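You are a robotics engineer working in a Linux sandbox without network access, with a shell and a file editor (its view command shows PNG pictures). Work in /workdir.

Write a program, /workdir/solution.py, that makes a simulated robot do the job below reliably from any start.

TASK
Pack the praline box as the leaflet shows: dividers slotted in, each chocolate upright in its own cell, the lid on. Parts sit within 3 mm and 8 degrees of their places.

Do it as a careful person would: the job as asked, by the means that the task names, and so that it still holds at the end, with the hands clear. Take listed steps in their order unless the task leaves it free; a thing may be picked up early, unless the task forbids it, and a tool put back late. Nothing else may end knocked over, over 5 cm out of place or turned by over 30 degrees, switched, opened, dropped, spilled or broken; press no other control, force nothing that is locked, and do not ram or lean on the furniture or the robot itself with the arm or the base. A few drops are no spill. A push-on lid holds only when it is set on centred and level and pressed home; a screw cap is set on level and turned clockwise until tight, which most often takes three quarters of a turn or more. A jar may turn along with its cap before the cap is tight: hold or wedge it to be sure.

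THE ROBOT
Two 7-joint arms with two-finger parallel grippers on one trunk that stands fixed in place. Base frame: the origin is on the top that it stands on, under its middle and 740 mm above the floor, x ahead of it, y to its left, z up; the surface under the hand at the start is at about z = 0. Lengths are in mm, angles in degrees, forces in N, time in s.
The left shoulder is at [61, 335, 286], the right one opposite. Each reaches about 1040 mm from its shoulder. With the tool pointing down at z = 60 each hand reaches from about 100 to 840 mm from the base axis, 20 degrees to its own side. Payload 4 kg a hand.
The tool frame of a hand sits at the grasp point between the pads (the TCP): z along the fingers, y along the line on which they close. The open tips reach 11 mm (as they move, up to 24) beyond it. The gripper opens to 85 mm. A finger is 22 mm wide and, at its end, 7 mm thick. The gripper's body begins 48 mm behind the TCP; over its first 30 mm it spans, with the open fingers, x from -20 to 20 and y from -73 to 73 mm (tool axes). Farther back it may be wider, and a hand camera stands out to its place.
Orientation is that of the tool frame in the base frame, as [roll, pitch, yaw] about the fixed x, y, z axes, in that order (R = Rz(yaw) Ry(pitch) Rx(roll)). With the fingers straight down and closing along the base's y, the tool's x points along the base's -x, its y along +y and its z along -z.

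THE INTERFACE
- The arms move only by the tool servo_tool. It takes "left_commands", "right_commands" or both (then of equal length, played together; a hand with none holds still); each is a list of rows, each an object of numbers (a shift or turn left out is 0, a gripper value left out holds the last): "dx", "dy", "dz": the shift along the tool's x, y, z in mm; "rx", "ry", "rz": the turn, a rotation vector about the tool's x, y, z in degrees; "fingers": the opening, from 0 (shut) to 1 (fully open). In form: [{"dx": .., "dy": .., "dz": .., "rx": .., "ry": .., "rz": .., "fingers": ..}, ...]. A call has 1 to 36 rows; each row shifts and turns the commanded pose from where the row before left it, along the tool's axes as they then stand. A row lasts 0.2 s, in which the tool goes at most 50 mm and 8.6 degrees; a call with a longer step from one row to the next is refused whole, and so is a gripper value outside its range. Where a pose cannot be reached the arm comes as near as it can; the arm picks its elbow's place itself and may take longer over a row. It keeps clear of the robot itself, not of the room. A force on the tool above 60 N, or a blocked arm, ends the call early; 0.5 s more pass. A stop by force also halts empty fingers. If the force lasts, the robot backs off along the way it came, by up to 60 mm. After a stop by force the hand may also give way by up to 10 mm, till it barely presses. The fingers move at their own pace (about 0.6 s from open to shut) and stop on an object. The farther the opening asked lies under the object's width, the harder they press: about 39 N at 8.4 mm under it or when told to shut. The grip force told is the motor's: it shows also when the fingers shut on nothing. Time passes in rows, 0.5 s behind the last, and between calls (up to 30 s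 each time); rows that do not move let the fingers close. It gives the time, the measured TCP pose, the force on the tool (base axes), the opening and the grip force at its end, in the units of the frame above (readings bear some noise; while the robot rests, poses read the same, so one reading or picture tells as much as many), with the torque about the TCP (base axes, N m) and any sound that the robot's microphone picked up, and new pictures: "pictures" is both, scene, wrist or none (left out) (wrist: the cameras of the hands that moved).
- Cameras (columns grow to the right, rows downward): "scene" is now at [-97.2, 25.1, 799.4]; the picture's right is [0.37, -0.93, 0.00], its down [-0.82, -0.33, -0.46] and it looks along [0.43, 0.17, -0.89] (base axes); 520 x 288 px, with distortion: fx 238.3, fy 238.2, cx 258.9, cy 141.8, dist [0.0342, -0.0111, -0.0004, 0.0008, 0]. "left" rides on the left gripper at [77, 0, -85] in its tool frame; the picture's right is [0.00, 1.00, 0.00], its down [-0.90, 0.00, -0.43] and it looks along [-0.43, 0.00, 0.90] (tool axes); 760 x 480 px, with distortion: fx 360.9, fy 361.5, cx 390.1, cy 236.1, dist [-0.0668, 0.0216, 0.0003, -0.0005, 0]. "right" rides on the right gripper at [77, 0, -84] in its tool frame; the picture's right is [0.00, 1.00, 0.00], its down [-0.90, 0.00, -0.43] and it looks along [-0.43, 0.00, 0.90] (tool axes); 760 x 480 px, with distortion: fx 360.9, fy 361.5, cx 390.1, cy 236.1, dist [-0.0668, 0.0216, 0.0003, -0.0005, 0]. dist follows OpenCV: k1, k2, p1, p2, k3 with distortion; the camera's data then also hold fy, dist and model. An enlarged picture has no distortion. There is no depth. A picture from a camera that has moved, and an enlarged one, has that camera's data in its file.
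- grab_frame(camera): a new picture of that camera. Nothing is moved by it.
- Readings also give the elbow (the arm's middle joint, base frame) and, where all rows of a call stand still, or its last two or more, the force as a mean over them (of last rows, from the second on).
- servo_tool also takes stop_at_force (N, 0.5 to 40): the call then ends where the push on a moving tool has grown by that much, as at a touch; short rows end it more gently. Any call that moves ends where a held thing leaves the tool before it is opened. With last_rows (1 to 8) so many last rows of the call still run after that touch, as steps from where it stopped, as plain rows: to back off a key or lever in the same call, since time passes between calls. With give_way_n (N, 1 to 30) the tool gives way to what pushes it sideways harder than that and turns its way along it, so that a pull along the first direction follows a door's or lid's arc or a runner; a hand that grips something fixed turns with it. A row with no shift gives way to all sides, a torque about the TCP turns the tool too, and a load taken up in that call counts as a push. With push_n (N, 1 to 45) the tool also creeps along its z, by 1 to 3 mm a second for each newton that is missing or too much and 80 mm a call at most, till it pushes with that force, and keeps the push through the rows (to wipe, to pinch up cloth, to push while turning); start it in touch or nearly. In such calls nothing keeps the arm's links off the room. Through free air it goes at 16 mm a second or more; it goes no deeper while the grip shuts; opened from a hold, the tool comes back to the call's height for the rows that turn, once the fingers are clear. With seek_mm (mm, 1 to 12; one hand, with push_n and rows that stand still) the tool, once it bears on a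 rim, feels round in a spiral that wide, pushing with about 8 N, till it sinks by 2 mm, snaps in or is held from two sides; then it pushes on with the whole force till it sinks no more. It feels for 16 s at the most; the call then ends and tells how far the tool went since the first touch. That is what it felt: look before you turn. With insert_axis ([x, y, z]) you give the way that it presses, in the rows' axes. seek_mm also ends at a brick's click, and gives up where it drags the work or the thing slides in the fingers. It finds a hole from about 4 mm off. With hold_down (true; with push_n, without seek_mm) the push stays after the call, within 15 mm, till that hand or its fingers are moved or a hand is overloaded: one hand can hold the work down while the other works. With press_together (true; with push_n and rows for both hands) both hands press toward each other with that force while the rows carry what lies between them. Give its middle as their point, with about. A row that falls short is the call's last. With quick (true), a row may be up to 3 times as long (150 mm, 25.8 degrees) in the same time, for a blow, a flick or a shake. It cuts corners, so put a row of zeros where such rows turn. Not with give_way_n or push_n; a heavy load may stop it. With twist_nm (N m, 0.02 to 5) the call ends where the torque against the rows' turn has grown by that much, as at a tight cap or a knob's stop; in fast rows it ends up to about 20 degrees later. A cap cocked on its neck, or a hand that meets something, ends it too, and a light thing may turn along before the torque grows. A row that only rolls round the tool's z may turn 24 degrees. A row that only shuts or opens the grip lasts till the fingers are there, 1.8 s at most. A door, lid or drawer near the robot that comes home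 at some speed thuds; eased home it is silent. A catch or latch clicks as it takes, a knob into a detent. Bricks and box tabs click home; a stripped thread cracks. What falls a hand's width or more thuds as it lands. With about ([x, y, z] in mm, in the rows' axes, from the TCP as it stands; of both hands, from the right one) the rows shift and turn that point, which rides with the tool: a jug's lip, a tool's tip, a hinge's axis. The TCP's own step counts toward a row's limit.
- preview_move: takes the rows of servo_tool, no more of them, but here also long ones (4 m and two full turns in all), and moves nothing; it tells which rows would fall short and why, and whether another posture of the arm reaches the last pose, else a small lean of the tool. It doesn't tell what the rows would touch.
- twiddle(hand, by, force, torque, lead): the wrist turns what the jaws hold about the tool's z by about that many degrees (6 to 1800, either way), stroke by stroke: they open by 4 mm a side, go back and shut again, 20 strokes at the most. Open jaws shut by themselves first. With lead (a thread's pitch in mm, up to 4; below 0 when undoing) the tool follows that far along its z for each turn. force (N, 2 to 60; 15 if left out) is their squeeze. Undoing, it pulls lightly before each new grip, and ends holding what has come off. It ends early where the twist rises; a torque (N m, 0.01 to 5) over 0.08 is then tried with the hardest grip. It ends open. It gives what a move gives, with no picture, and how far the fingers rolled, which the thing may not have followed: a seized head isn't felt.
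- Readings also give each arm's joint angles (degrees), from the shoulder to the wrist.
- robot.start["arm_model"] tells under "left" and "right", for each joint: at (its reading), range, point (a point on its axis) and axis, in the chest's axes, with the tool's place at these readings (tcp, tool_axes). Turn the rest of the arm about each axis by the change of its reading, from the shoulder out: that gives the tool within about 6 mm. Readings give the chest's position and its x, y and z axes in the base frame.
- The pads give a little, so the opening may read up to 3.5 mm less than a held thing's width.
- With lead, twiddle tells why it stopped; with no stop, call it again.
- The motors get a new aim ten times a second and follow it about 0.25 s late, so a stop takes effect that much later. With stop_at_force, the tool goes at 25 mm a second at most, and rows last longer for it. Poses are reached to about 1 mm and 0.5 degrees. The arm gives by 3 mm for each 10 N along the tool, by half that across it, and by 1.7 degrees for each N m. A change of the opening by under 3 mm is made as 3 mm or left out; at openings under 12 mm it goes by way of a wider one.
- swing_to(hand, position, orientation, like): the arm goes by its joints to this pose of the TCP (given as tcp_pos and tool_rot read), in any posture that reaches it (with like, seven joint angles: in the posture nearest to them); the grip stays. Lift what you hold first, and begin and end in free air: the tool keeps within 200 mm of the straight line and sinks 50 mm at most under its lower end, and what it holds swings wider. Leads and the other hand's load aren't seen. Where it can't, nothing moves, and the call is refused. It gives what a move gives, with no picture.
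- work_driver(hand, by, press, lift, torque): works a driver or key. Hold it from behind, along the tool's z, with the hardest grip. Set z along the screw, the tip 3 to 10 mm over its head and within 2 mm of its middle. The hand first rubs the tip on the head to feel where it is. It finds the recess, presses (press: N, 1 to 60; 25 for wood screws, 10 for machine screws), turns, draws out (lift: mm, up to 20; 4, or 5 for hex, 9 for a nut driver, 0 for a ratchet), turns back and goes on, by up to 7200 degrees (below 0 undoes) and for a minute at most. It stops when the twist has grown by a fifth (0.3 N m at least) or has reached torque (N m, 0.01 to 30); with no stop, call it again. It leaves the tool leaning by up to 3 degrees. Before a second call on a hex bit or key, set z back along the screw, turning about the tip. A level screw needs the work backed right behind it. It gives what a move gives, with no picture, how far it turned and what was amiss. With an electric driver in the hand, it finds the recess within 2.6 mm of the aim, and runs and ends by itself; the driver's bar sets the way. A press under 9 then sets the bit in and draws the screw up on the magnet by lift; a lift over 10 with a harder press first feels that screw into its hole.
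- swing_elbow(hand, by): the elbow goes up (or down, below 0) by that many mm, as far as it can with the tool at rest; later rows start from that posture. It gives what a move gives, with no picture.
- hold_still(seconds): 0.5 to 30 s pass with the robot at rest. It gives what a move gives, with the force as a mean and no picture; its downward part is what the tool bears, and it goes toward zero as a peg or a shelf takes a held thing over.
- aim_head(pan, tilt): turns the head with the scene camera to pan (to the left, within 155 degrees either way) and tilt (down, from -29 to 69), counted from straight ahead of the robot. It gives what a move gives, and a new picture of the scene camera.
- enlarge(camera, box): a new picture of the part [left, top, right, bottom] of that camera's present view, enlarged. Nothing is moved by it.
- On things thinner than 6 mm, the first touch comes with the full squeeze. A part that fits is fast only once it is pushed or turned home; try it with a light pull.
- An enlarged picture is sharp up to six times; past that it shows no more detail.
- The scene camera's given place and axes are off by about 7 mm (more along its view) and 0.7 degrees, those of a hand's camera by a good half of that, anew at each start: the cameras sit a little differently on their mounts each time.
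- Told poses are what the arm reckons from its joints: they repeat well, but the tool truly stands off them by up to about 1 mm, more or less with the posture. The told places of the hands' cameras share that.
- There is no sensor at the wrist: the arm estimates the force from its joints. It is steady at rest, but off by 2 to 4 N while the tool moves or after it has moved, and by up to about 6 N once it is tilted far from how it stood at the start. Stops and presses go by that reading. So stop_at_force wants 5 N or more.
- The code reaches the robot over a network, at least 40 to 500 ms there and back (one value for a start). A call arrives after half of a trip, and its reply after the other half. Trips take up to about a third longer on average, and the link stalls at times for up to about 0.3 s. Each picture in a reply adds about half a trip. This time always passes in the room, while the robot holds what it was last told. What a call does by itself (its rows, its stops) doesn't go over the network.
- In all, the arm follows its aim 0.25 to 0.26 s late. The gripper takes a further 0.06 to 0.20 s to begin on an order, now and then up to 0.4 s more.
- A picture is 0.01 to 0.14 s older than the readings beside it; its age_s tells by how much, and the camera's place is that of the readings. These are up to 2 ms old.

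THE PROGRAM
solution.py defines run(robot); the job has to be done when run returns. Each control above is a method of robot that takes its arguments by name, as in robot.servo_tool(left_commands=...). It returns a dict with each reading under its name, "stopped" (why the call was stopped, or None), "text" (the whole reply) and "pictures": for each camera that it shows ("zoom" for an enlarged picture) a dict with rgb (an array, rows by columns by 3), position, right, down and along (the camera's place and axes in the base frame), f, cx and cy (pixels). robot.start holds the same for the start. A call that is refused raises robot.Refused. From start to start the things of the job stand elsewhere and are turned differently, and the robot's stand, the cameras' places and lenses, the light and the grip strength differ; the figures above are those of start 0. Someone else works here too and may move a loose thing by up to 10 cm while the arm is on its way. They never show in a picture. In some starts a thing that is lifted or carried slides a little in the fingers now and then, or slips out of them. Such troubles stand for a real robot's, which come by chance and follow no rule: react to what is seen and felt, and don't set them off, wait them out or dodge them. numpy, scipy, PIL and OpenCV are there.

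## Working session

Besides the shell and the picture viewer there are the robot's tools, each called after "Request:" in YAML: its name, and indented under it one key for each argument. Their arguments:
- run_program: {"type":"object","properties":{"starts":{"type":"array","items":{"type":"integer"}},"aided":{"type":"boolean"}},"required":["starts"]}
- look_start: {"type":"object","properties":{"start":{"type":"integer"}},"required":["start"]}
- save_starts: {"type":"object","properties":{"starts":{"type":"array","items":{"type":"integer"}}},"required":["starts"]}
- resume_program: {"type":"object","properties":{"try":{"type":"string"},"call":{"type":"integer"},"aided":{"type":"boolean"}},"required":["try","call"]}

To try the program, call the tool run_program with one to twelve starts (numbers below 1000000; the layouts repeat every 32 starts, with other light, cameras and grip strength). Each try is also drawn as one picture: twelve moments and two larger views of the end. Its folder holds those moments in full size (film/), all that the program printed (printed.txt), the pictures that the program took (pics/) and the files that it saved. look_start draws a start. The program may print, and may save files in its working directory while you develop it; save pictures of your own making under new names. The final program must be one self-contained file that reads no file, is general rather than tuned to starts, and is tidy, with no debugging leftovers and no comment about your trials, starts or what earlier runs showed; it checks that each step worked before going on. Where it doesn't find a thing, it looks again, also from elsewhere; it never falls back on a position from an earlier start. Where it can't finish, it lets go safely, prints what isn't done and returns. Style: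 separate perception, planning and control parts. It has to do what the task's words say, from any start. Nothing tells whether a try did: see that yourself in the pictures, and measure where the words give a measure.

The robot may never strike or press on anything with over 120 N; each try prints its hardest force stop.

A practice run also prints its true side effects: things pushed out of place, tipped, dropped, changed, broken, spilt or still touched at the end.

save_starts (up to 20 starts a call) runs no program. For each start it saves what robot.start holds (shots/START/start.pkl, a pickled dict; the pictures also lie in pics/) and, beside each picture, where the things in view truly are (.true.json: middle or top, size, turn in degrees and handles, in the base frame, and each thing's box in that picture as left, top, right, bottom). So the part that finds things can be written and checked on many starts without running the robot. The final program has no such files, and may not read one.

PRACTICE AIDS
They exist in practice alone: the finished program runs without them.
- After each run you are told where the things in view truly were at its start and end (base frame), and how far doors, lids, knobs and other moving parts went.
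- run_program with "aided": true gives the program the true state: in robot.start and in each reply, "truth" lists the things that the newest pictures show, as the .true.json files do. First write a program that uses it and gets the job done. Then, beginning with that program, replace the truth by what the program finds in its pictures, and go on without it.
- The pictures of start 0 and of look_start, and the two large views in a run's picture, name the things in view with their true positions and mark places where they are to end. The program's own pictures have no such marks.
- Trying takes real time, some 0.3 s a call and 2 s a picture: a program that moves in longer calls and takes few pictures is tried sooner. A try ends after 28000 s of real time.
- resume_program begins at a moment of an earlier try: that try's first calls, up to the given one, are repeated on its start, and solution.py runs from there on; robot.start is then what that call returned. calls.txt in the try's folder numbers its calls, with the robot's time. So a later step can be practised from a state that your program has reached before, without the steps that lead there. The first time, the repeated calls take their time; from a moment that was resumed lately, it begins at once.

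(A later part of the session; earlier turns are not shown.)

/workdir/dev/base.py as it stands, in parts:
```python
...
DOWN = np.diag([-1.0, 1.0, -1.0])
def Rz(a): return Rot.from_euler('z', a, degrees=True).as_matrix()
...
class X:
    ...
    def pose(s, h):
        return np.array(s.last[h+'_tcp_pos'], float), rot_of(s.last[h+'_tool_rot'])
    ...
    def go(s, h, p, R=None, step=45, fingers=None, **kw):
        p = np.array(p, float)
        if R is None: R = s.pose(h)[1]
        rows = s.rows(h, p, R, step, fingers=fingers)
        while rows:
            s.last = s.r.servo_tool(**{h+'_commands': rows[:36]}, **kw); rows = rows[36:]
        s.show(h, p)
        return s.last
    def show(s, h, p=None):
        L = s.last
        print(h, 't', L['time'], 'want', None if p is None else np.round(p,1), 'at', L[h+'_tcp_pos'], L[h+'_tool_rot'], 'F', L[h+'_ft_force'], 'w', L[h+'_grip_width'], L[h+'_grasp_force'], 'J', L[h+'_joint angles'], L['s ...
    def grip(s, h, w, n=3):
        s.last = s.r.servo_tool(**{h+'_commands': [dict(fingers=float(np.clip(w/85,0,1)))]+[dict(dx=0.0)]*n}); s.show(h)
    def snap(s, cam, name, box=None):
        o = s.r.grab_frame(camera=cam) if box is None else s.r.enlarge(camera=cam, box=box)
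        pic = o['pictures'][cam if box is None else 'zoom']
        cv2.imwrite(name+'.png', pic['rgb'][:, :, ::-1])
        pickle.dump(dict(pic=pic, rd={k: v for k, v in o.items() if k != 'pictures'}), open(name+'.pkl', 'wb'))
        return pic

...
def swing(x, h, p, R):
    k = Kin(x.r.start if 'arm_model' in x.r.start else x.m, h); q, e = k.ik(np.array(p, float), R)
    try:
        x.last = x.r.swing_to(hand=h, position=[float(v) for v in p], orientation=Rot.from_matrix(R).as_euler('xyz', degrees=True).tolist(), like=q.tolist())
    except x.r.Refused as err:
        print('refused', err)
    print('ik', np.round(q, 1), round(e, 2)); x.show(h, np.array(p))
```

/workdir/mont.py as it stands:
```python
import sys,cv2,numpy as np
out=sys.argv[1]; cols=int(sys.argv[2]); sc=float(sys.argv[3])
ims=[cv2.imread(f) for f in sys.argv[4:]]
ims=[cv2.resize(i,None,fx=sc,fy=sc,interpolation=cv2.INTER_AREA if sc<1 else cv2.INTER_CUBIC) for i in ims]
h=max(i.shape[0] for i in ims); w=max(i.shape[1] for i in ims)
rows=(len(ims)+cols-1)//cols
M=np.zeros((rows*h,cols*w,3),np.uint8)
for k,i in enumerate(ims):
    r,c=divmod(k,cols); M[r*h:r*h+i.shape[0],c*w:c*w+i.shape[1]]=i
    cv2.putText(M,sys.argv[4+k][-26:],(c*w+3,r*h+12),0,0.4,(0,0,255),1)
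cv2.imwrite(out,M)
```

View /workdir/v/a.png

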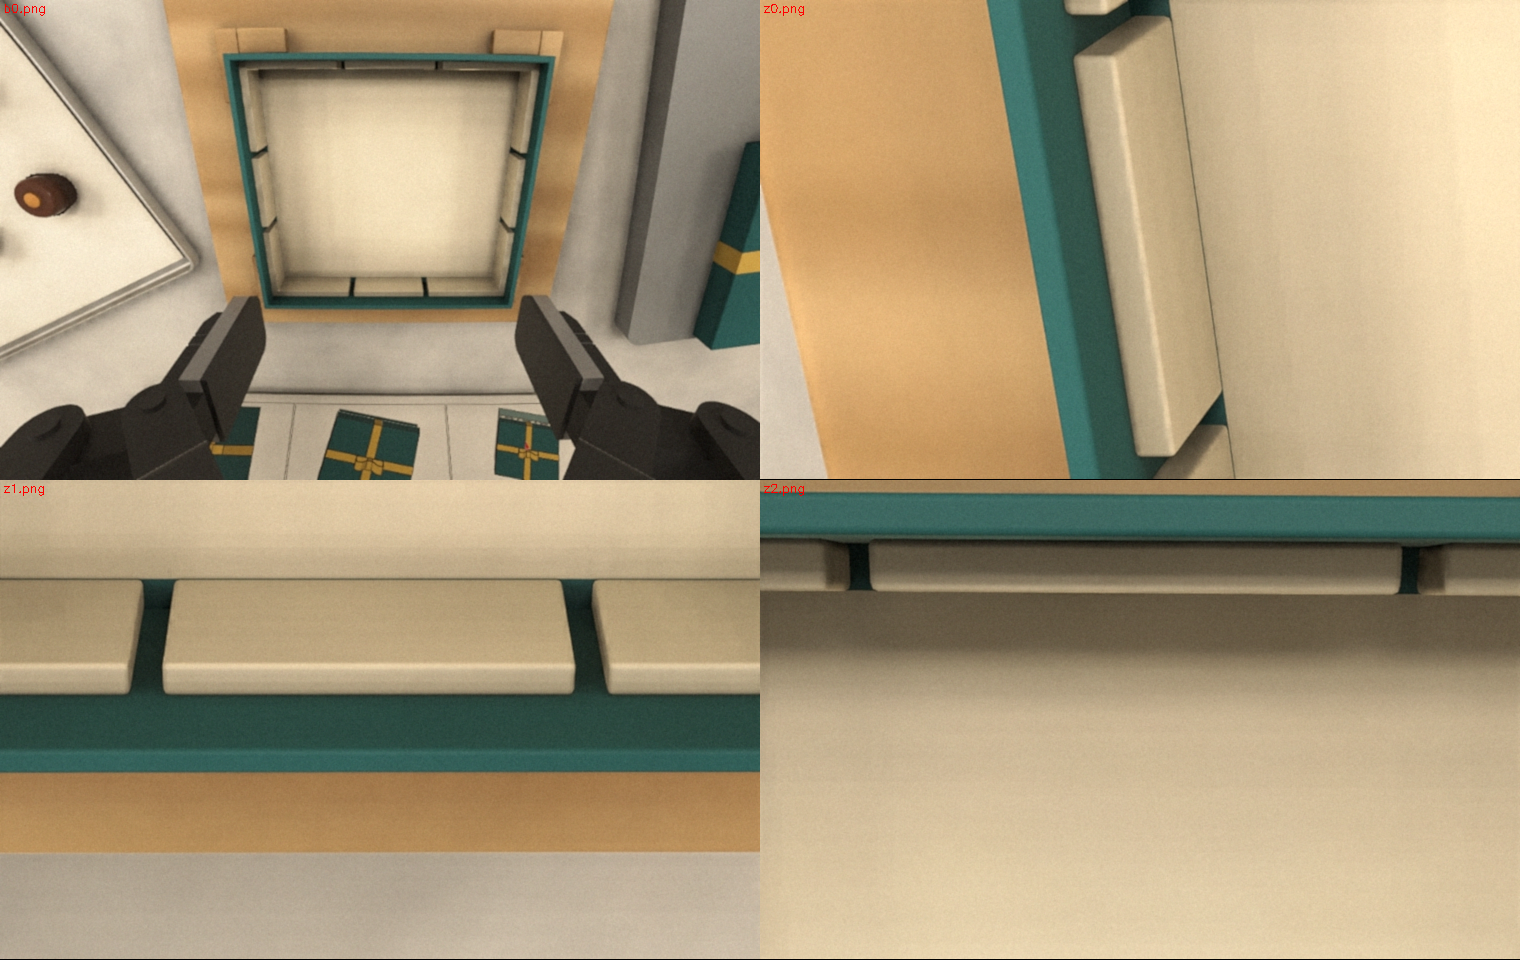

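View /workdir/v/b.png

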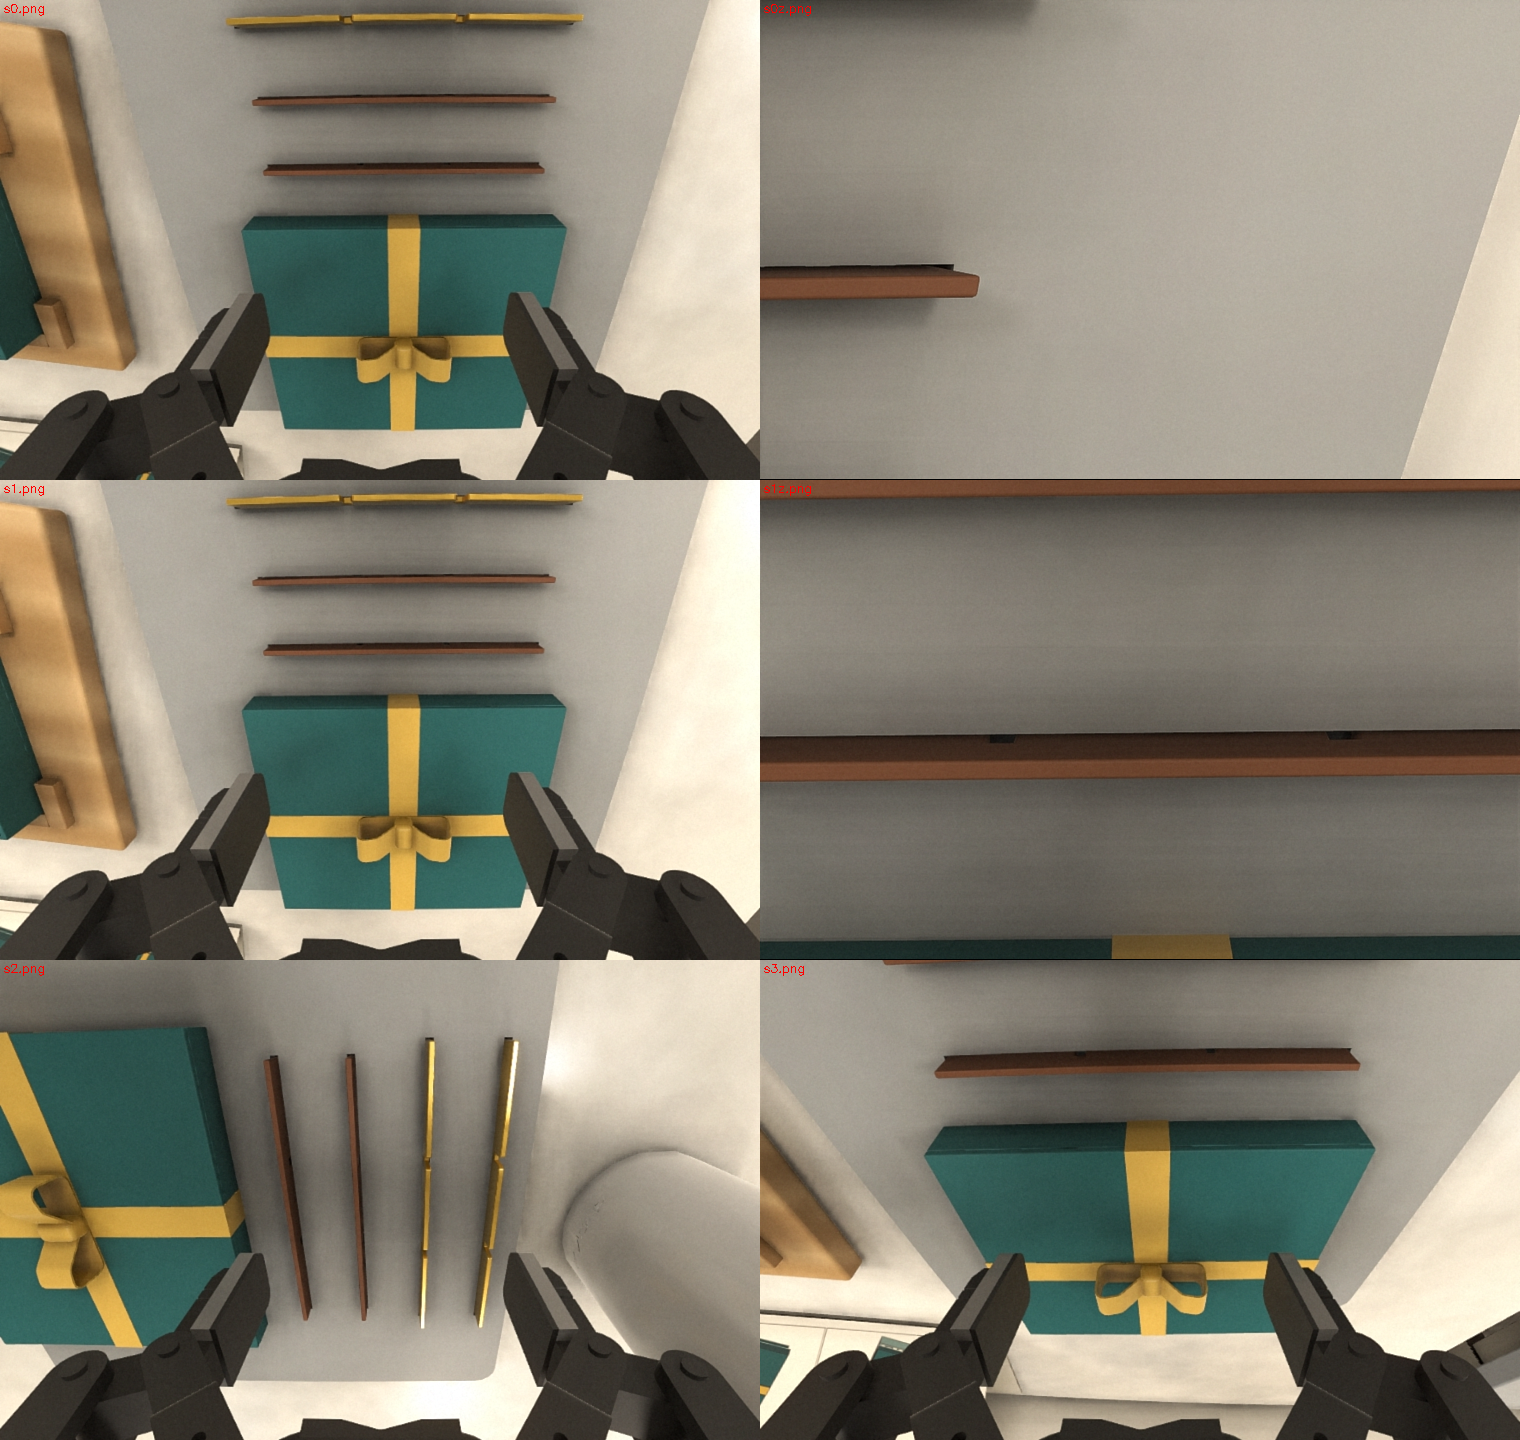

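```bash
cd /workdir; cat > dev/vis.py <<'E'
import numpy as np, cv2, pickle
from scipy.spatial.transform import Rotation as Rot
from scipy.optimize import least_squares
from scipy.ndimage import gaussian_filter1d
class View:
    def __init__(s, pic, fix=np.zeros(6)):
        s.rgb = pic['rgb'].astype(np.float32); s.f=np.array([pic['f'],pic.get('fy',pic['f'])]); s.c=np.array([pic['cx'],pic['cy']])
        s.dist=np.array(pic.get('dist',np.zeros(5)),float)
        s.p0=np.array(pic['position'],float); s.R0=Rot.from_matrix(np.array([pic['right'],pic['down'],pic['along']]).T).as_matrix(); s.set(fix)
    def set(s,fix):
        s.p=s.p0+s.R0@fix[:3]; s.R=s.R0@Rot.from_rotvec(fix[3:],degrees=True).as_matrix()
    def project(s,P):
        d=(np.asarray(P,float)-s.p)@s.R; x=d[...,0]/d[...,2]; y=d[...,1]/d[...,2]
        k1,k2,p1,p2,k3=s.dist; r=x*x+y*y; g=1+r*(k1+r*(k2+r*k3))
        return np.stack([x*g+2*p1*x*y+p2*(r+2*x*x),y*g+p1*(r+2*y*y)+2*p2*x*y],-1)*s.f+s.c
    def rays(s,uv):
        K=np.array([[s.f[0],0,s.c[0]],[0,s.f[1],s.c[1]],[0,0,1]])
        n=cv2.undistortPoints(np.asarray(uv,float).reshape(-1,1,2),K,s.dist).reshape(-1,2)
        d=np.c_[n,np.ones(len(n))]@s.R.T; return d/np.linalg.norm(d,axis=1)[:,None]
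    def at(s,uv,z):
        d=s.rays(uv); return s.p+d*((z-s.p[2])/d[:,2])[:,None]
    def sample(s,uv):
        uv=uv.astype(np.float32); return cv2.remap(s.rgb,uv[...,0],uv[...,1],cv2.INTER_LINEAR)
def load(f,fix=np.zeros(6)):
    d=pickle.load(open(f,'rb')); return View(d['pic'],fix)
E
cat > dev/t2.py <<'E'
exec(open('dev/vis.py').read())
V=[load(f'runs/007_start4/b{i}.pkl') for i in range(8)]
def boxedges(dim):
    hx,hy,w,z=dim; E=[]
    for ax,sg in [(0,1),(0,-1),(1,1),(1,-1)]:
        n=np.zeros(3); n[ax]=sg; t=np.zeros(3); t[1-ax]=1; h=(hx,hy)[ax]; L=(hx,hy)[1-ax]-8
        E.append((n,t,h,L))
    return E
def pts(v,pose,dim,outer=None):
    R=Rot.from_euler('z',pose[2],degrees=True).as_matrix(); c=np.array([pose[0],pose[1],0]); P=[];T=[];N=[];O=[]
    for k,(n,t,h,L) in enumerate(boxedges(dim)):
        o=((v.p-c)@(R@n)<h-1) if outer is None else outer[k]; O.append(o)
        for u in np.linspace(-1,1,30)*np.array([64,70])[1-k//2]:
            P.append(c+R@(n*(h if o else h-dim[2])+t*u)+[0,0,dim[3]]); T.append(R@t); N.append(R@n*(1 if o else -1))
    return np.array(P),np.array(T),np.array(N),O
def meas(v,P,T,N,W):
    a=v.project(P); t=v.project(P+T)-a; t/=np.linalg.norm(t,axis=1)[:,None]; n=np.c_[-t[:,1],t[:,0]]
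    n*=np.sign(((v.project(P+N)-a)*n).sum(1))[:,None]
    s=np.arange(-W-3,W+3.01,.5)
    pr=np.mean([v.sample(a[:,None]+n[:,None]*s[None,:,None]+t[:,None]*k) for k in (-2,-1,0,1,2)],0)
    g=gaussian_filter1d(pr[...,0],1.5,axis=1,order=1)
    teal=(pr[...,1]-pr[...,0])/(pr[...,1]+pr[...,0]+10)
    sc=g*(np.roll(teal,5,1)>0.08)*(np.roll(teal,-5,1)<0.03); sc[:,:6]=0; sc[:,-6:]=0
    i=sc.argmax(1); r=np.arange(len(i)); ok=sc[r,i]>4; i=np.clip(i,1,len(s)-2)
    d=s[i]+.25*(g[r,i-1]-g[r,i+1])/(g[r,i-1]-2*g[r,i]+g[r,i+1]-1e-9)
    return a+n*d[:,None],n,ok&(abs(d)<W)
x=np.r_[np.zeros(6),325,35,0,72.5,78.5,2.5,50,0,0,0]
for W in [14,6,3,3]:
    M=[]
    for v in V:
        v.set(x[:6]); P,T,N,O=pts(v,x[6:9],x[9:13]); M.append((O,*meas(v,P,T,N,W)))
    f0=[v.f.copy() for v in V];c0=[v.c.copy() for v in V]
    def res(x,sep=False):
        o=[]
        for v,(O,m,n,ok),f,c in zip(V,M,f0,c0):
            v.set(x[:6]); v.f=f*(1+x[13]/100); v.c=c+x[14:16]; o.append(((v.project(pts(v,x[6:9],x[9:13],O)[0])-m)*n).sum(1)[ok]); v.f=f; v.c=c
        return o if sep else np.concatenate(o+[x[13:]*(1000 if W>3 or FIX else .01)])
    FIX=True
    x=least_squares(res,x,loss='soft_l1',f_scale=.3).x
    print(x.round(2),[(len(r),r.std().round(2)) for r in res(x,True)])
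FIX=False
y=least_squares(res,x,loss='soft_l1',f_scale=.3).x
print('free intr',y.round(2),[(len(r),r.std().round(2)) for r in res(y,True)])
for v,(O,m,n,ok) in zip(V,M):
    v.set(x[:6])
    r=least_squares(lambda p:((v.project(pts(v,p[:3],np.r_[x[9:12],p[3]],O)[0])-m)*n).sum(1)[ok],np.r_[x[6:9],x[12]],loss='soft_l1',f_scale=.3)
    print(r.x.round(2),r.fun.std().round(3))
np.save('dev/fix4l.npy',x)
E
python3 dev/t2.py; grep -n "row 1\|preview\|'text'" runs/006_start4/printed.txt | cut -c1-900
```

```text
[-1.4200e+00  2.3300e+00 -4.0000e-02  4.4000e-01  5.8000e-01 -2.2000e-01
  3.2527e+02  3.4980e+01  3.4000e-01  7.2260e+01  7.8250e+01  3.3700e+00
  5.0860e+01 -0.0000e+00 -0.0000e+00  0.0000e+00] [(119, np.float64(0.39)), (116, np.float64(0.36)), (98, np.float64(0.51)), (118, np.float64(0.19)), (120, np.float64(0.28)), (110, np.float64(0.23)), (118, np.float64(0.22)), (102, np.float64(0.19))]
[-1.4200e+00  2.3500e+00 -4.0000e-02  4.4000e-01  5.8000e-01 -2.2000e-01
  3.2527e+02  3.4980e+01  3.5000e-01  7.2260e+01  7.8250e+01  3.3800e+00
  5.0860e+01 -0.0000e+00 -0.0000e+00  0.0000e+00] [(119, np.float64(0.39)), (117, np.float64(0.36)), (99, np.float64(0.5)), (118, np.float64(0.19)), (119, np.float64(0.29)), (110, np.float64(0.23)), (118, np.float64(0.22)), (102, np.float64(0.19))]
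[-1.4300e+00  2.3500e+00 -4.0000e-02  4.4000e-01  5.8000e-01 -2.2000e-01
  3.2527e+02  3.4980e+01  3.5000e-01  7.2260e+01  7.8250e+01  3.3800e+00
  5.0860e+01 -0.0000e+00 -0.0000e+00  0.0000e+00] [(119, np.float64(0.39)), (117, np.float64(0.36)), (99, np.float64(0.5)), (118, np.float64(0.19)), (119, np.float64(0.29)), (110, np.float64(0.23)), (118, np.float64(0.22)), (102, np.float64(0.19))]
[-1.4300e+00  2.3500e+00 -4.0000e-02  4.4000e-01  5.8000e-01 -2.2000e-01
  3.2527e+02  3.4980e+01  3.5000e-01  7.2260e+01  7.8250e+01  3.3800e+00
  5.0860e+01 -0.0000e+00 -0.0000e+00  0.0000e+00] [(119, np.float64(0.39)), (117, np.float64(0.36)), (99, np.float64(0.5)), (118, np.float64(0.19)), (119, np.float64(0.29)), (110, np.float64(0.23)), (118, np.float64(0.22)), (102, np.float64(0.19))]
free intr [-1.8400e+00  2.3600e+00 -1.4000e-01  4.2000e-01  5.1000e-01 -2.8000e-01
  3.2527e+02  3.4970e+01  4.3000e-01  7.2410e+01  7.8400e+01  3.4700e+00
  5.0790e+01 -1.1000e-01 -1.3400e+00  1.5000e-01] [(119, np.float64(0.39)), (117, np.float64(0.36)), (99, np.float64(0.5)), (118, np.float64(0.2)), (119, np.float64(0.24)), (110, np.float64(0.2)), (118, np.float64(0.19)), (102, np.float64(0.19))]
[325.18  35.1    0.37  50.79] 0.297
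[325.14  34.83   0.34  50.71] 0.197
[3.2533e+02 3.5160e+01 3.1000e-01 5.1040e+01] 0.418
[325.29  34.91   0.33  50.74] 0.175
[325.38  34.83   0.37  50.9 ] 0.21
[325.31  34.93   0.36  50.95] 0.196
[325.32  35.08   0.39  50.81] 0.172
[325.29  34.92   0.34  50.94] 0.176
82:{'stopped': None, 'text': 'right hand would fall short: row 1 (row 1: joint 1 at its end (1 is at the shoulder); short by 561.0 mm and 0.0 degrees; another posture of the arm reaches the last pose)', 'right hand would fall short': 'row 1 (row 1: joint 1 at its end (1 is at the shoulder); short by 561.0 mm and 0.0 degrees; another posture of the arm reaches the last pose)', 'truth': [{'name': 'long divider strip', 'centre': [159.0, 318.0, 22.0], 'size': [150.0, 3.0, 18.0], 'yaw': -82.0, 'tilt': 0, 'foot_top_z': [13.0, 31.0]}, {'name': 'long divider strip', 'centre': [192.0, 323.0, 22.0], 'size': [150.0, 3.0, 18.0], 'yaw': -82.0, 'tilt': 0, 'foot_top_z': [13.0, 31.0]}, {'name': 'short divider strip', 'centre': [225.0, 328.0, 22.0], 'size': [138.0, 3.0, 18.0], 'yaw': -82.0, 'tilt': 0, 'foot_top_z': [13.0, 31.0]}, {'name': 'short divider strip', 'centre': [257.0, 333.0, 22.0], 'size': [13
100:right hand out of reach, approached as far as the arm can: row 1
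```

```bash
cd /workdir; cat > dev/t3.py <<'E'
exec(open('dev/vis.py').read())
np.set_printoptions(suppress=True,precision=2)
x=np.load('dev/fix4l.npy'); b=load('runs/007_start4/b0.pkl',x[:6])
Rb=Rot.from_euler('z',x[8],degrees=True).as_matrix(); cb=np.array([325.18,35.1,0])
def zoom(n):
    v=load(f'runs/007_start4/{n}.pkl'); D=b.R@b.R0.T
    v.p=b.p.copy(); v.R=D@v.R0; return v
def hit(v,uv,ax,val):
    d=v.rays([uv])[0]@Rb; p=(v.p-cb)@Rb; return p+d*(val-p[ax])/d[ax]
v=zoom('z1'); print(v.f,v.c,v.dist)
col=v.rgb[:,360:400].mean(1); g=np.abs(np.diff(col,axis=0)).sum(1); print([(i+.5,int(g[i])) for i in range(1,len(g)-1) if g[i]>6 and g[i]>=g[i-1] and g[i]>=g[i+1]])
row=v.rgb[195:205].mean(0); g=np.abs(np.diff(row,axis=0)).sum(1); print([(i+.5,int(g[i])) for i in range(1,len(g)-1) if g[i]>20 and g[i]>=g[i-1] and g[i]>=g[i+1]])
print('outer',hit(v,(380,292),2,50.79),'inner',hit(v,(380,271),2,50.79))
print('liner top back',hit(v,(380,214),0,69.3))
zt=hit(v,(380,214),0,69.3)[2]; p=hit(v,(380,186),2,zt); print('liner front',p,'floor',hit(v,(380,99),0,p[0]))
for u in (129.5,163,574.5,608): print(hit(v,(u,200),2,zt))
v=zoom('z0')
for uv in [(316,60),(345,55),(378,456),(410,456),(306,12),(335,14)]: print(uv,hit(v,uv,2,zt))
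E
python3 dev/t3.py; cd runs/007_start4;  python3 /workdir/mont.py /workdir/v/a.png 2 1 s3z.png c0.png c0z.png ../004_start4/tray2.png
```

```text
[2143.9 2143.9] [ 377.3 -141.9] [0. 0. 0. 0. 0.]
[(2.5, 8), (53.5, 6), (66.5, 10), (97.5, 98), (99.5, 94), (182.5, 39), (188.5, 27), (193.5, 10), (201.5, 11), (209.5, 18), (213.5, 97), (216.5, 11), (268.5, 14), (270.5, 15), (274.5, 9), (291.5, 61), (323.5, 6), (371.5, 43)]
[(127.5, 55), (131.5, 77), (162.5, 145), (166.5, 24), (573.5, 110), (604.5, 79), (608.5, 50)]
outer [72.43  1.39 50.79] inner [69.74  1.37 50.79]
liner top back [69.3   1.48 41.02]
liner front [65.67  1.45 41.02] floor [65.67  1.66 23.12]
[ 67.47 -25.71  41.02]
[ 67.47 -22.08  41.02]
[67.48 22.62 41.02]
[67.49 26.27 41.02]
(316, 60) [-19.78 -74.84  41.02]
(345, 55) [-20.26 -72.08  41.02]
(378, 456) [ 20.38 -74.89  41.02]
(410, 456) [ 20.37 -71.66  41.02]
(306, 12) [-24.21 -75.06  41.02]
(335, 14) [-24.04 -72.43  41.02]
```

View /workdir/v/a.png

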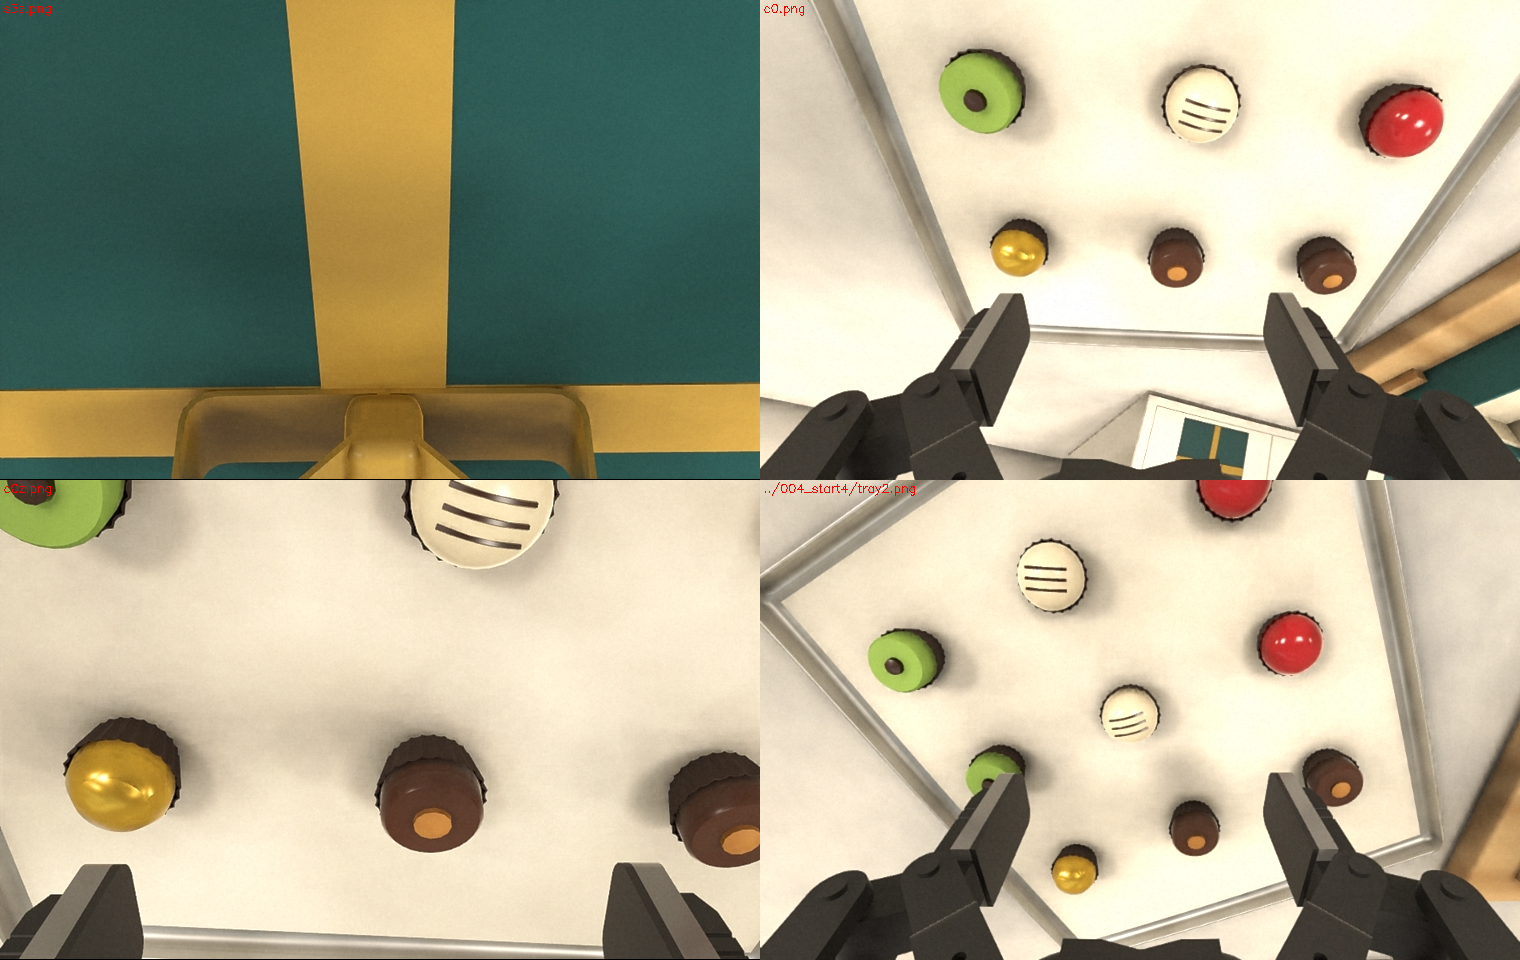

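```bash
cd /workdir; cat >> dev/base.py <<'E'
def fine(x,h,p,R,tol=0.3,n=6):
    for i in range(n):
        p0,R0=x.pose(h)
        if np.linalg.norm(p0-p)<tol and Rot.from_matrix(R0.T@R).magnitude()<np.radians(0.2): break
        x.go(h,p,R)
def srv(x,h,rows,**kw):
    x.last=x.r.servo_tool(**{h+'_commands':rows},**kw); x.show(h)
    ex={k:v for k,v in x.last.items() if not k.startswith(('left_','right_','chest','head')) and k not in ('text','truth','pictures','time','stopped')}
    print('    T',x.last[h+'_ft_torque'],ex)
def tr(x,key):
    o=x.r.grab_frame(camera='scene')
    print([(t['name'],t['centre'],t['yaw'],t['tilt']) for t in o['truth'] if any(k in t['name'] for k in key)])
E
cat > dev/e5.py <<'E'
def run(robot):
    x = X(robot); h='right'
    swing(x,'left', [200, 750, 330], Rz(90)@DOWN)
    swing(x,h, [400, 100, 200], Rz(-90)@DOWN)
    x.grip(h,0)
    x.go(h,[200,35,40])
    srv(x,h,[dict(dz=2.)]*12,stop_at_force=6)
    srv(x,h,[dict(dz=0.)]*3)
    x.snap(h,'closed')
    x.go(h,[200,35,120],fingers=16/85)
    R=Rz(-90)@DOWN
    swing(x,h, [202, 350, 110], R)
    x.snap(h,'pre')
    fine(x,h,np.array([202,350.3,60]),R)
    x.snap(h,'pre2')
    x.go(h,[202,350.3,46],R)
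    x.grip(h,0)
    x.snap(h,'grip')
    x.go(h,[202,350.3,90],R,step=10)
    x.snap(h,'lift')
    x.go(h,[325-22.2,35,90],R)
    x.snap(h,'over')
    fine(x,h,np.array([325-22.2,35,87]),R)
    x.snap(h,'over2')
    x.snap(h,'over2z',[310,20,470,121])
    for i in range(4):
        srv(x,h,[dict(dz=1.)]*10,stop_at_force=6)
        x.snap(h,f'in{i}')
        if x.last['stopped']: break
    print(x.last['text'])
    tr(x,['strip','box'])
E
cat dev/base.py dev/e5.py > solution.py
```

```text
(no output)
```

Request:
run_program:
  starts: [18]
  aided: true

```text
start 18: the program ran to its end; ended at 47 s after 37 calls; force stops 0; side effects: pb long0 is still touched; picture: runs/008_start18/film.png
truly, at the start (base frame, mm): long divider strip middle [202.0, 350.0, 22.0], turned -90.0 degrees; long divider strip middle [235.0, 351.0, 22.0], turned -90.0 degrees; short divider strip middle [268.0, 351.0, 22.0], turned -90.0 degrees; short divider strip middle [301.0, 351.0, 22.0], turned -90.0 degrees; ribboned lid middle [404.0, 352.0, 38.0], turned -90.0 degrees; cherry bonbon middle [327.0, -193.0, 16.0], turned -104.0 degrees; pistachio praline middle [288.0, -348.0, 16.0], turned -64.0 degrees; white truffle middle [308.0, -271.0, 16.0], turned -24.0 degrees; hazelnut praline middle [385.0, -290.0, 16.0], turned 16.0 degrees; foil bonbon middle [366.0, -368.0, 16.0], turned 56.0 degrees; hazelnut praline middle [405.0, -213.0, 16.0], turned 96.0 degrees; white truffle middle [240.0, -253.0, 16.0], turned 136.0 degrees; pistachio praline middle [220.0, -331.0, 16.0], turned 176.0 degrees; cherry bonbon middle [259.0, -176.0, 16.0], turned -144.0 degrees; praline box middle [325.0, 35.0, 34.0], turned -90.0 degrees; packing jig middle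 [325.0, 35.0, 13.0], turned -90.0 degrees
truly, at the end (base frame, mm): long divider strip middle [303.0, 34.0, 49.0], turned -90.0 degrees; long divider strip middle [235.0, 351.0, 22.0], turned -90.0 degrees; short divider strip middle [268.0, 351.0, 22.0], turned -90.0 degrees; short divider strip middle [301.0, 351.0, 22.0], turned -90.0 degrees; ribboned lid middle [404.0, 352.0, 38.0], turned -90.0 degrees; cherry bonbon middle [327.0, -193.0, 16.0], turned -104.0 degrees; pistachio praline middle [288.0, -348.0, 16.0], turned -64.0 degrees; white truffle middle [308.0, -271.0, 16.0], turned -24.0 degrees; hazelnut praline middle [385.0, -290.0, 16.0], turned 16.0 degrees; foil bonbon middle [366.0, -368.0, 16.0], turned 56.0 degrees; hazelnut praline middle [405.0, -213.0, 16.0], turned 96.0 degrees; white truffle middle [240.0, -253.0, 16.0], turned 136.0 degrees; pistachio praline middle [220.0, -331.0, 16.0], turned 176.0 degrees; cherry bonbon middle [259.0, -176.0, 16.0], turned -144.0 degrees; praline box middle [329.0, 35.0, 34.0], turned -90.0 degrees; packing jig middle [329.0, 35.0, 13.0], turned -90.0 degrees
None
right t 40.1 want [302.8  35.   87. ] at [302.3, 35.1, 87.3] [179.6, -0.5, 90.0] F [0.7, 1.2, -1.1] w 2.3 17.4 J [53.8, 33.6, -3.6, 106.2, 3.2, 39.7, 30.8] None
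right t 40.9 want [302.8  35.   87. ] at [303.4, 35.1, 87.1] [-179.9, 0.1, 90.0] F [1.1, 1.4, -1.1] w 2.3 17.8 J [53.6, 34.1, -3.7, 105.3, 3.1, 40.9, 31.0] None
right t 41.7 want [302.8  35.   87. ] at [302.0, 34.8, 87.1] [-179.9, 0.1, 90.0] F [1.2, 1.3, -1.2] w 2.3 17.4 J [53.7, 34.0, -3.6, 105.5, 3.1, 40.8, 30.9] None
right t 44.7 want None at [302.5, 34.9, 76.2] [-179.9, 0.1, 90.0] F [0.5, 1.8, -1.5] w 2.3 17.4 J [53.7, 35.2, -3.6, 105.9, 3.3, 39.2, 30.8] None
    T [-0.37, 0.17, 0.22] {"right joints allow a turn about the tool's z of": [270.0, -200.0]}
right t 47.1 want None at [303.1, 34.6, 73.0] [-179.9, 0.0, 90.0] F [0.1, 0.9, -0.7] w 2.3 17.6 J [53.6, 35.5, -3.7, 106.2, 3.3, 38.5, 30.8] stopped in row 8 (right hand): the force on the tool changed by as much as was asked; the commanded pose now lies on the row's line, as far along as the tool got
    T [-0.03, 0.28, 0.26] {"right joints allow a turn about the tool's z of": [270.0, -200.0], 'stopped in row 8 (right hand)': "the force on the tool changed by as much as was asked; the commanded pose now lies on the row's line, as far along as the tool got"}
time: 47.1
left_tcp_pos: [199.9, 750.2, 330.1]
left_tool_rot: [-179.9, 0.2, -90.0]
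left_ft_force: [-0.9, -1.4, 0.4]
left_ft_torque: [0.23, -0.1, 0.01]
left_grip_width: 85.3
left_grasp_force: 0.0
left_joint angles: [-71.0, 18.1, 1.1, 80.4, -0.4, 81.3, 162.1]
left_elbow: [97.0, 455.1, 686.0]
right_tcp_pos: [303.1, 34.6, 73.0]
right_tool_rot: [-179.9, 0.0, 90.0]
right_ft_force: [0.1, 0.9, -0.7]
right_ft_torque: [-0.03, 0.28, 0.26]
right_grip_width: 2.3
right_grasp_force: 17.6
right_joint angles: [53.6, 35.5, -3.7, 106.2, 3.3, 38.5, 30.8]
right_elbow: [209.0, -137.1, 629.0]
right joints allow a turn about the tool's z of: [270.0, -200.0]
chest position: [-0.1, -0.0, 285.6]
chest axes: [[1.0, 0.0, 0.0], [0.0, 1.0, 0.0], [0.0, 0.0, 1.0]]
head pan, tilt: [5.6, 60.5]
stopped in row 8 (right hand): the force on the tool changed by as much as was asked; the commanded pose now lies on the row's line, as far along as the tool got
[('long divider strip', [303.0, 34.0, 49.0], -90.0, 0), ('long divider strip', [235.0, 351.0, 22.0], -90.0, 0), ('short divider strip', [268.0, 351.0, 22.0], -90.0, 0), ('short divider strip', [301.0, 351.0, 22.0], -90.0, 0), ('praline box', [329.0, 35.0, 34.0], -90.0, 0)]
```

```bash
cd /workdir; d=$(ls -d runs/* | tail -1); head -42 $d/printed.txt | cut -c1-250; cd $d; python3 /workdir/mont.py /workdir/v/a.png 2 1 pre.png pre2.png lift.png over2.png over2z.png in0.png
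```

```text
ik [-71.8  18.2   0.   80.1   0.   81.6 161.7] 0.01
left t 4.7 want [200 750 330] at [199.4, 750.4, 329.9] [-179.8, 0.2, -90.0] F [-0.8, -1.3, 0.4] w 85.3 0.1 J [-71.1, 18.1, 1.1, 80.4, -0.5, 81.3, 162.2] None
ik [51.5 37.2  0.  73.6 -0.  69.2 38.5] 0.0
right t 10.6 want [400 100 200] at [400.2, 100.1, 199.9] [-179.8, -0.1, 90.0] F [0.7, 1.4, -1.7] w 85.3 0.0 J [50.3, 37.3, -2.0, 73.5, 1.0, 69.3, 37.7] None
right t 12.6 want None at [400.4, 99.9, 200.0] [-179.8, -0.2, 90.0] F [0.7, 1.4, -1.8] w 0.0 18.7 J [50.3, 37.3, -2.0, 73.5, 1.0, 69.2, 37.8] None
right t 14.6 want [200.  35.  40.] at [200.2, 34.1, 39.6] [179.9, -0.1, 90.0] F [1.5, 2.4, -3.5] w 0.0 17.9 J [68.0, 35.6, -1.2, 117.0, 1.8, 27.3, 19.4] None
right t 17.3 want None at [200.1, 34.5, 23.9] [179.9, 0.0, 90.0] F [2.6, 1.6, -2.0] w 0.0 18.3 J [67.9, 37.8, -1.3, 117.2, 2.0, 24.9, 19.3] stopped in row 11 (right hand): the force on the tool changed by as much as was asked; the commanded pose now 
    T [-0.26, 0.6, 0.15] {"right joints allow a turn about the tool's z of": [220.0, -220.0], 'stopped in row 11 (right hand)': "the force on the tool changed by as much as was asked; the commanded pose now lies on the row's line, as far along as the
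right t 18.5 want None at [200.2, 34.6, 23.9] [179.9, -0.1, 90.0] F [2.7, 1.8, -2.7] w 0.0 18.9 J [67.9, 37.8, -1.3, 117.2, 2.0, 24.9, 19.3] None
    T [-0.26, 0.6, 0.15] {"right joints allow a turn about the tool's z of": [220.0, -220.0]}
right t 19.9 want [200.  35. 120.] at [199.8, 34.8, 120.1] [179.9, -0.2, 90.0] F [1.9, -0.9, -2.0] w 15.9 0.1 J [66.9, 25.7, -2.6, 113.0, 1.9, 41.2, 19.3] None
ik [78.1 65.5  0.  31.9 -0.  82.6 11.9] 0.02
right t 24.2 want [202 350 110] at [202.1, 350.3, 109.7] [179.9, 0.0, 89.9] F [0.4, 0.1, -1.1] w 15.9 0.1 J [77.9, 65.5, -1.1, 31.9, 1.1, 82.5, 11.4] None
right t 25.4 want [202.  350.3  60. ] at [201.6, 350.3, 60.6] [179.9, -0.1, 89.9] F [0.4, 2.3, -1.7] w 15.9 0.1 J [77.8, 67.7, -1.3, 36.1, 1.3, 76.1, 11.3] None
right t 26.2 want [202.  350.3  60. ] at [202.1, 349.9, 59.3] [-179.6, 0.0, 90.4] F [0.0, 1.8, -2.2] w 15.9 0.1 J [77.5, 68.0, -1.6, 35.9, 1.1, 76.2, 12.0] None
right t 27.0 want [202.  350.3  60. ] at [201.9, 350.4, 60.7] [179.9, -0.1, 89.9] F [0.4, 1.6, -2.1] w 15.9 0.1 J [77.8, 67.7, -1.3, 36.3, 1.3, 75.9, 11.3] None
right t 27.8 want [202.  350.3  60. ] at [201.9, 350.2, 60.3] [179.9, -0.1, 89.9] F [0.4, 1.6, -2.1] w 15.9 0.0 J [77.8, 67.7, -1.3, 36.3, 1.3, 76.0, 11.3] None
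right t 28.6 want [202.  350.3  60. ] at [201.7, 350.3, 58.7] [179.8, 0.5, 89.9] F [0.7, 2.0, -2.0] w 15.9 0.0 J [77.9, 68.4, -1.2, 35.0, 1.4, 77.1, 11.2] None
right t 29.4 want [202.  350.3  60. ] at [202.4, 350.1, 61.0] [179.9, -0.1, 89.9] F [-0.3, 1.1, -2.5] w 15.9 0.1 J [77.8, 67.7, -1.3, 36.1, 1.3, 76.1, 11.3] None
right t 30.6 want [202.  350.3  46. ] at [202.2, 350.6, 45.1] [-179.6, 0.0, 90.4] F [-0.3, 0.9, -0.9] w 15.9 0.1 J [77.5, 68.9, -1.6, 36.3, 1.2, 74.8, 12.0] None
right t 32.2 want None at [202.4, 350.5, 46.1] [-179.6, 0.0, 90.4] F [-0.3, 1.0, -1.2] w 2.3 17.9 J [77.5, 68.9, -1.6, 36.3, 1.2, 74.9, 12.0] None
right t 33.9 want [202.  350.3  90. ] at [201.8, 350.3, 89.2] [179.9, -0.1, 89.9] F [0.1, 1.2, -3.7] w 2.3 17.3 J [77.8, 66.3, -1.4, 34.1, 1.4, 79.5, 11.3] None
right t 36.5 want [302.8  35.   90. ] at [302.1, 34.3, 90.4] [179.9, -0.1, 90.0] F [0.1, 1.9, -0.6] w 2.3 17.1 J [53.7, 33.4, -3.6, 105.7, 3.0, 40.8, 30.9] None
right t 37.5 want [302.8  35.   87. ] at [303.1, 36.0, 87.1] [179.9, -0.1, 90.0] F [0.9, 1.8, 0.1] w 2.3 17.9 J [53.8, 34.0, -3.6, 105.5, 3.1, 40.5, 30.9] None
right t 38.5 want [302.8  35.   87. ] at [303.1, 34.9, 86.6] [-179.7, 0.3, 89.9] F [0.9, 1.6, -0.9] w 2.3 17.7 J [53.6, 34.2, -3.6, 105.1, 3.0, 41.1, 31.0] None
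right t 39.3 want [302.8  35.   87. ] at [302.4, 35.0, 87.2] [-179.9, 0.1, 90.0] F [1.3, 1.0, -0.6] w 2.3 17.5 J [53.7, 34.0, -3.6, 105.4, 3.1, 40.8, 30.9] None
right t 40.1 want [302.8  35.   87. ] at [302.3, 35.1, 87.3] [179.6, -0.5, 90.0] F [0.7, 1.2, -1.1] w 2.3 17.4 J [53.8, 33.6, -3.6, 106.2, 3.2, 39.7, 30.8] None
right t 40.9 want [302.8  35.   87. ] at [303.4, 35.1, 87.1] [-179.9, 0.1, 90.0] F [1.1, 1.4, -1.1] w 2.3 17.8 J [53.6, 34.1, -3.7, 105.3, 3.1, 40.9, 31.0] None
right t 41.7 want [302.8  35.   87. ] at [302.0, 34.8, 87.1] [-179.9, 0.1, 90.0] F [1.2, 1.3, -1.2] w 2.3 17.4 J [53.7, 34.0, -3.6, 105.5, 3.1, 40.8, 30.9] None
right t 44.7 want None at [302.5, 34.9, 76.2] [-179.9, 0.1, 90.0] F [0.5, 1.8, -1.5] w 2.3 17.4 J [53.7, 35.2, -3.6, 105.9, 3.3, 39.2, 30.8] None
    T [-0.37, 0.17, 0.22] {"right joints allow a turn about the tool's z of": [270.0, -200.0]}
right t 47.1 want None at [303.1, 34.6, 73.0] [-179.9, 0.0, 90.0] F [0.1, 0.9, -0.7] w 2.3 17.6 J [53.6, 35.5, -3.7, 106.2, 3.3, 38.5, 30.8] stopped in row 8 (right hand): the force on the tool changed by as much as was asked; the commanded pose now 
    T [-0.03, 0.28, 0.26] {"right joints allow a turn about the tool's z of": [270.0, -200.0], 'stopped in row 8 (right hand)': "the force on the tool changed by as much as was asked; the commanded pose now lies on the row's line, as far along as the
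time: 47.1
left_tcp_pos: [199.9, 750.2, 330.1]
left_tool_rot: [-179.9, 0.2, -90.0]
left_ft_force: [-0.9, -1.4, 0.4]
left_ft_torque: [0.23, -0.1, 0.01]
left_grip_width: 85.3
left_grasp_force: 0.0
left_joint angles: [-71.0, 18.1, 1.1, 80.4, -0.4, 81.3, 162.1]
left_elbow: [97.0, 455.1, 686.0]
```

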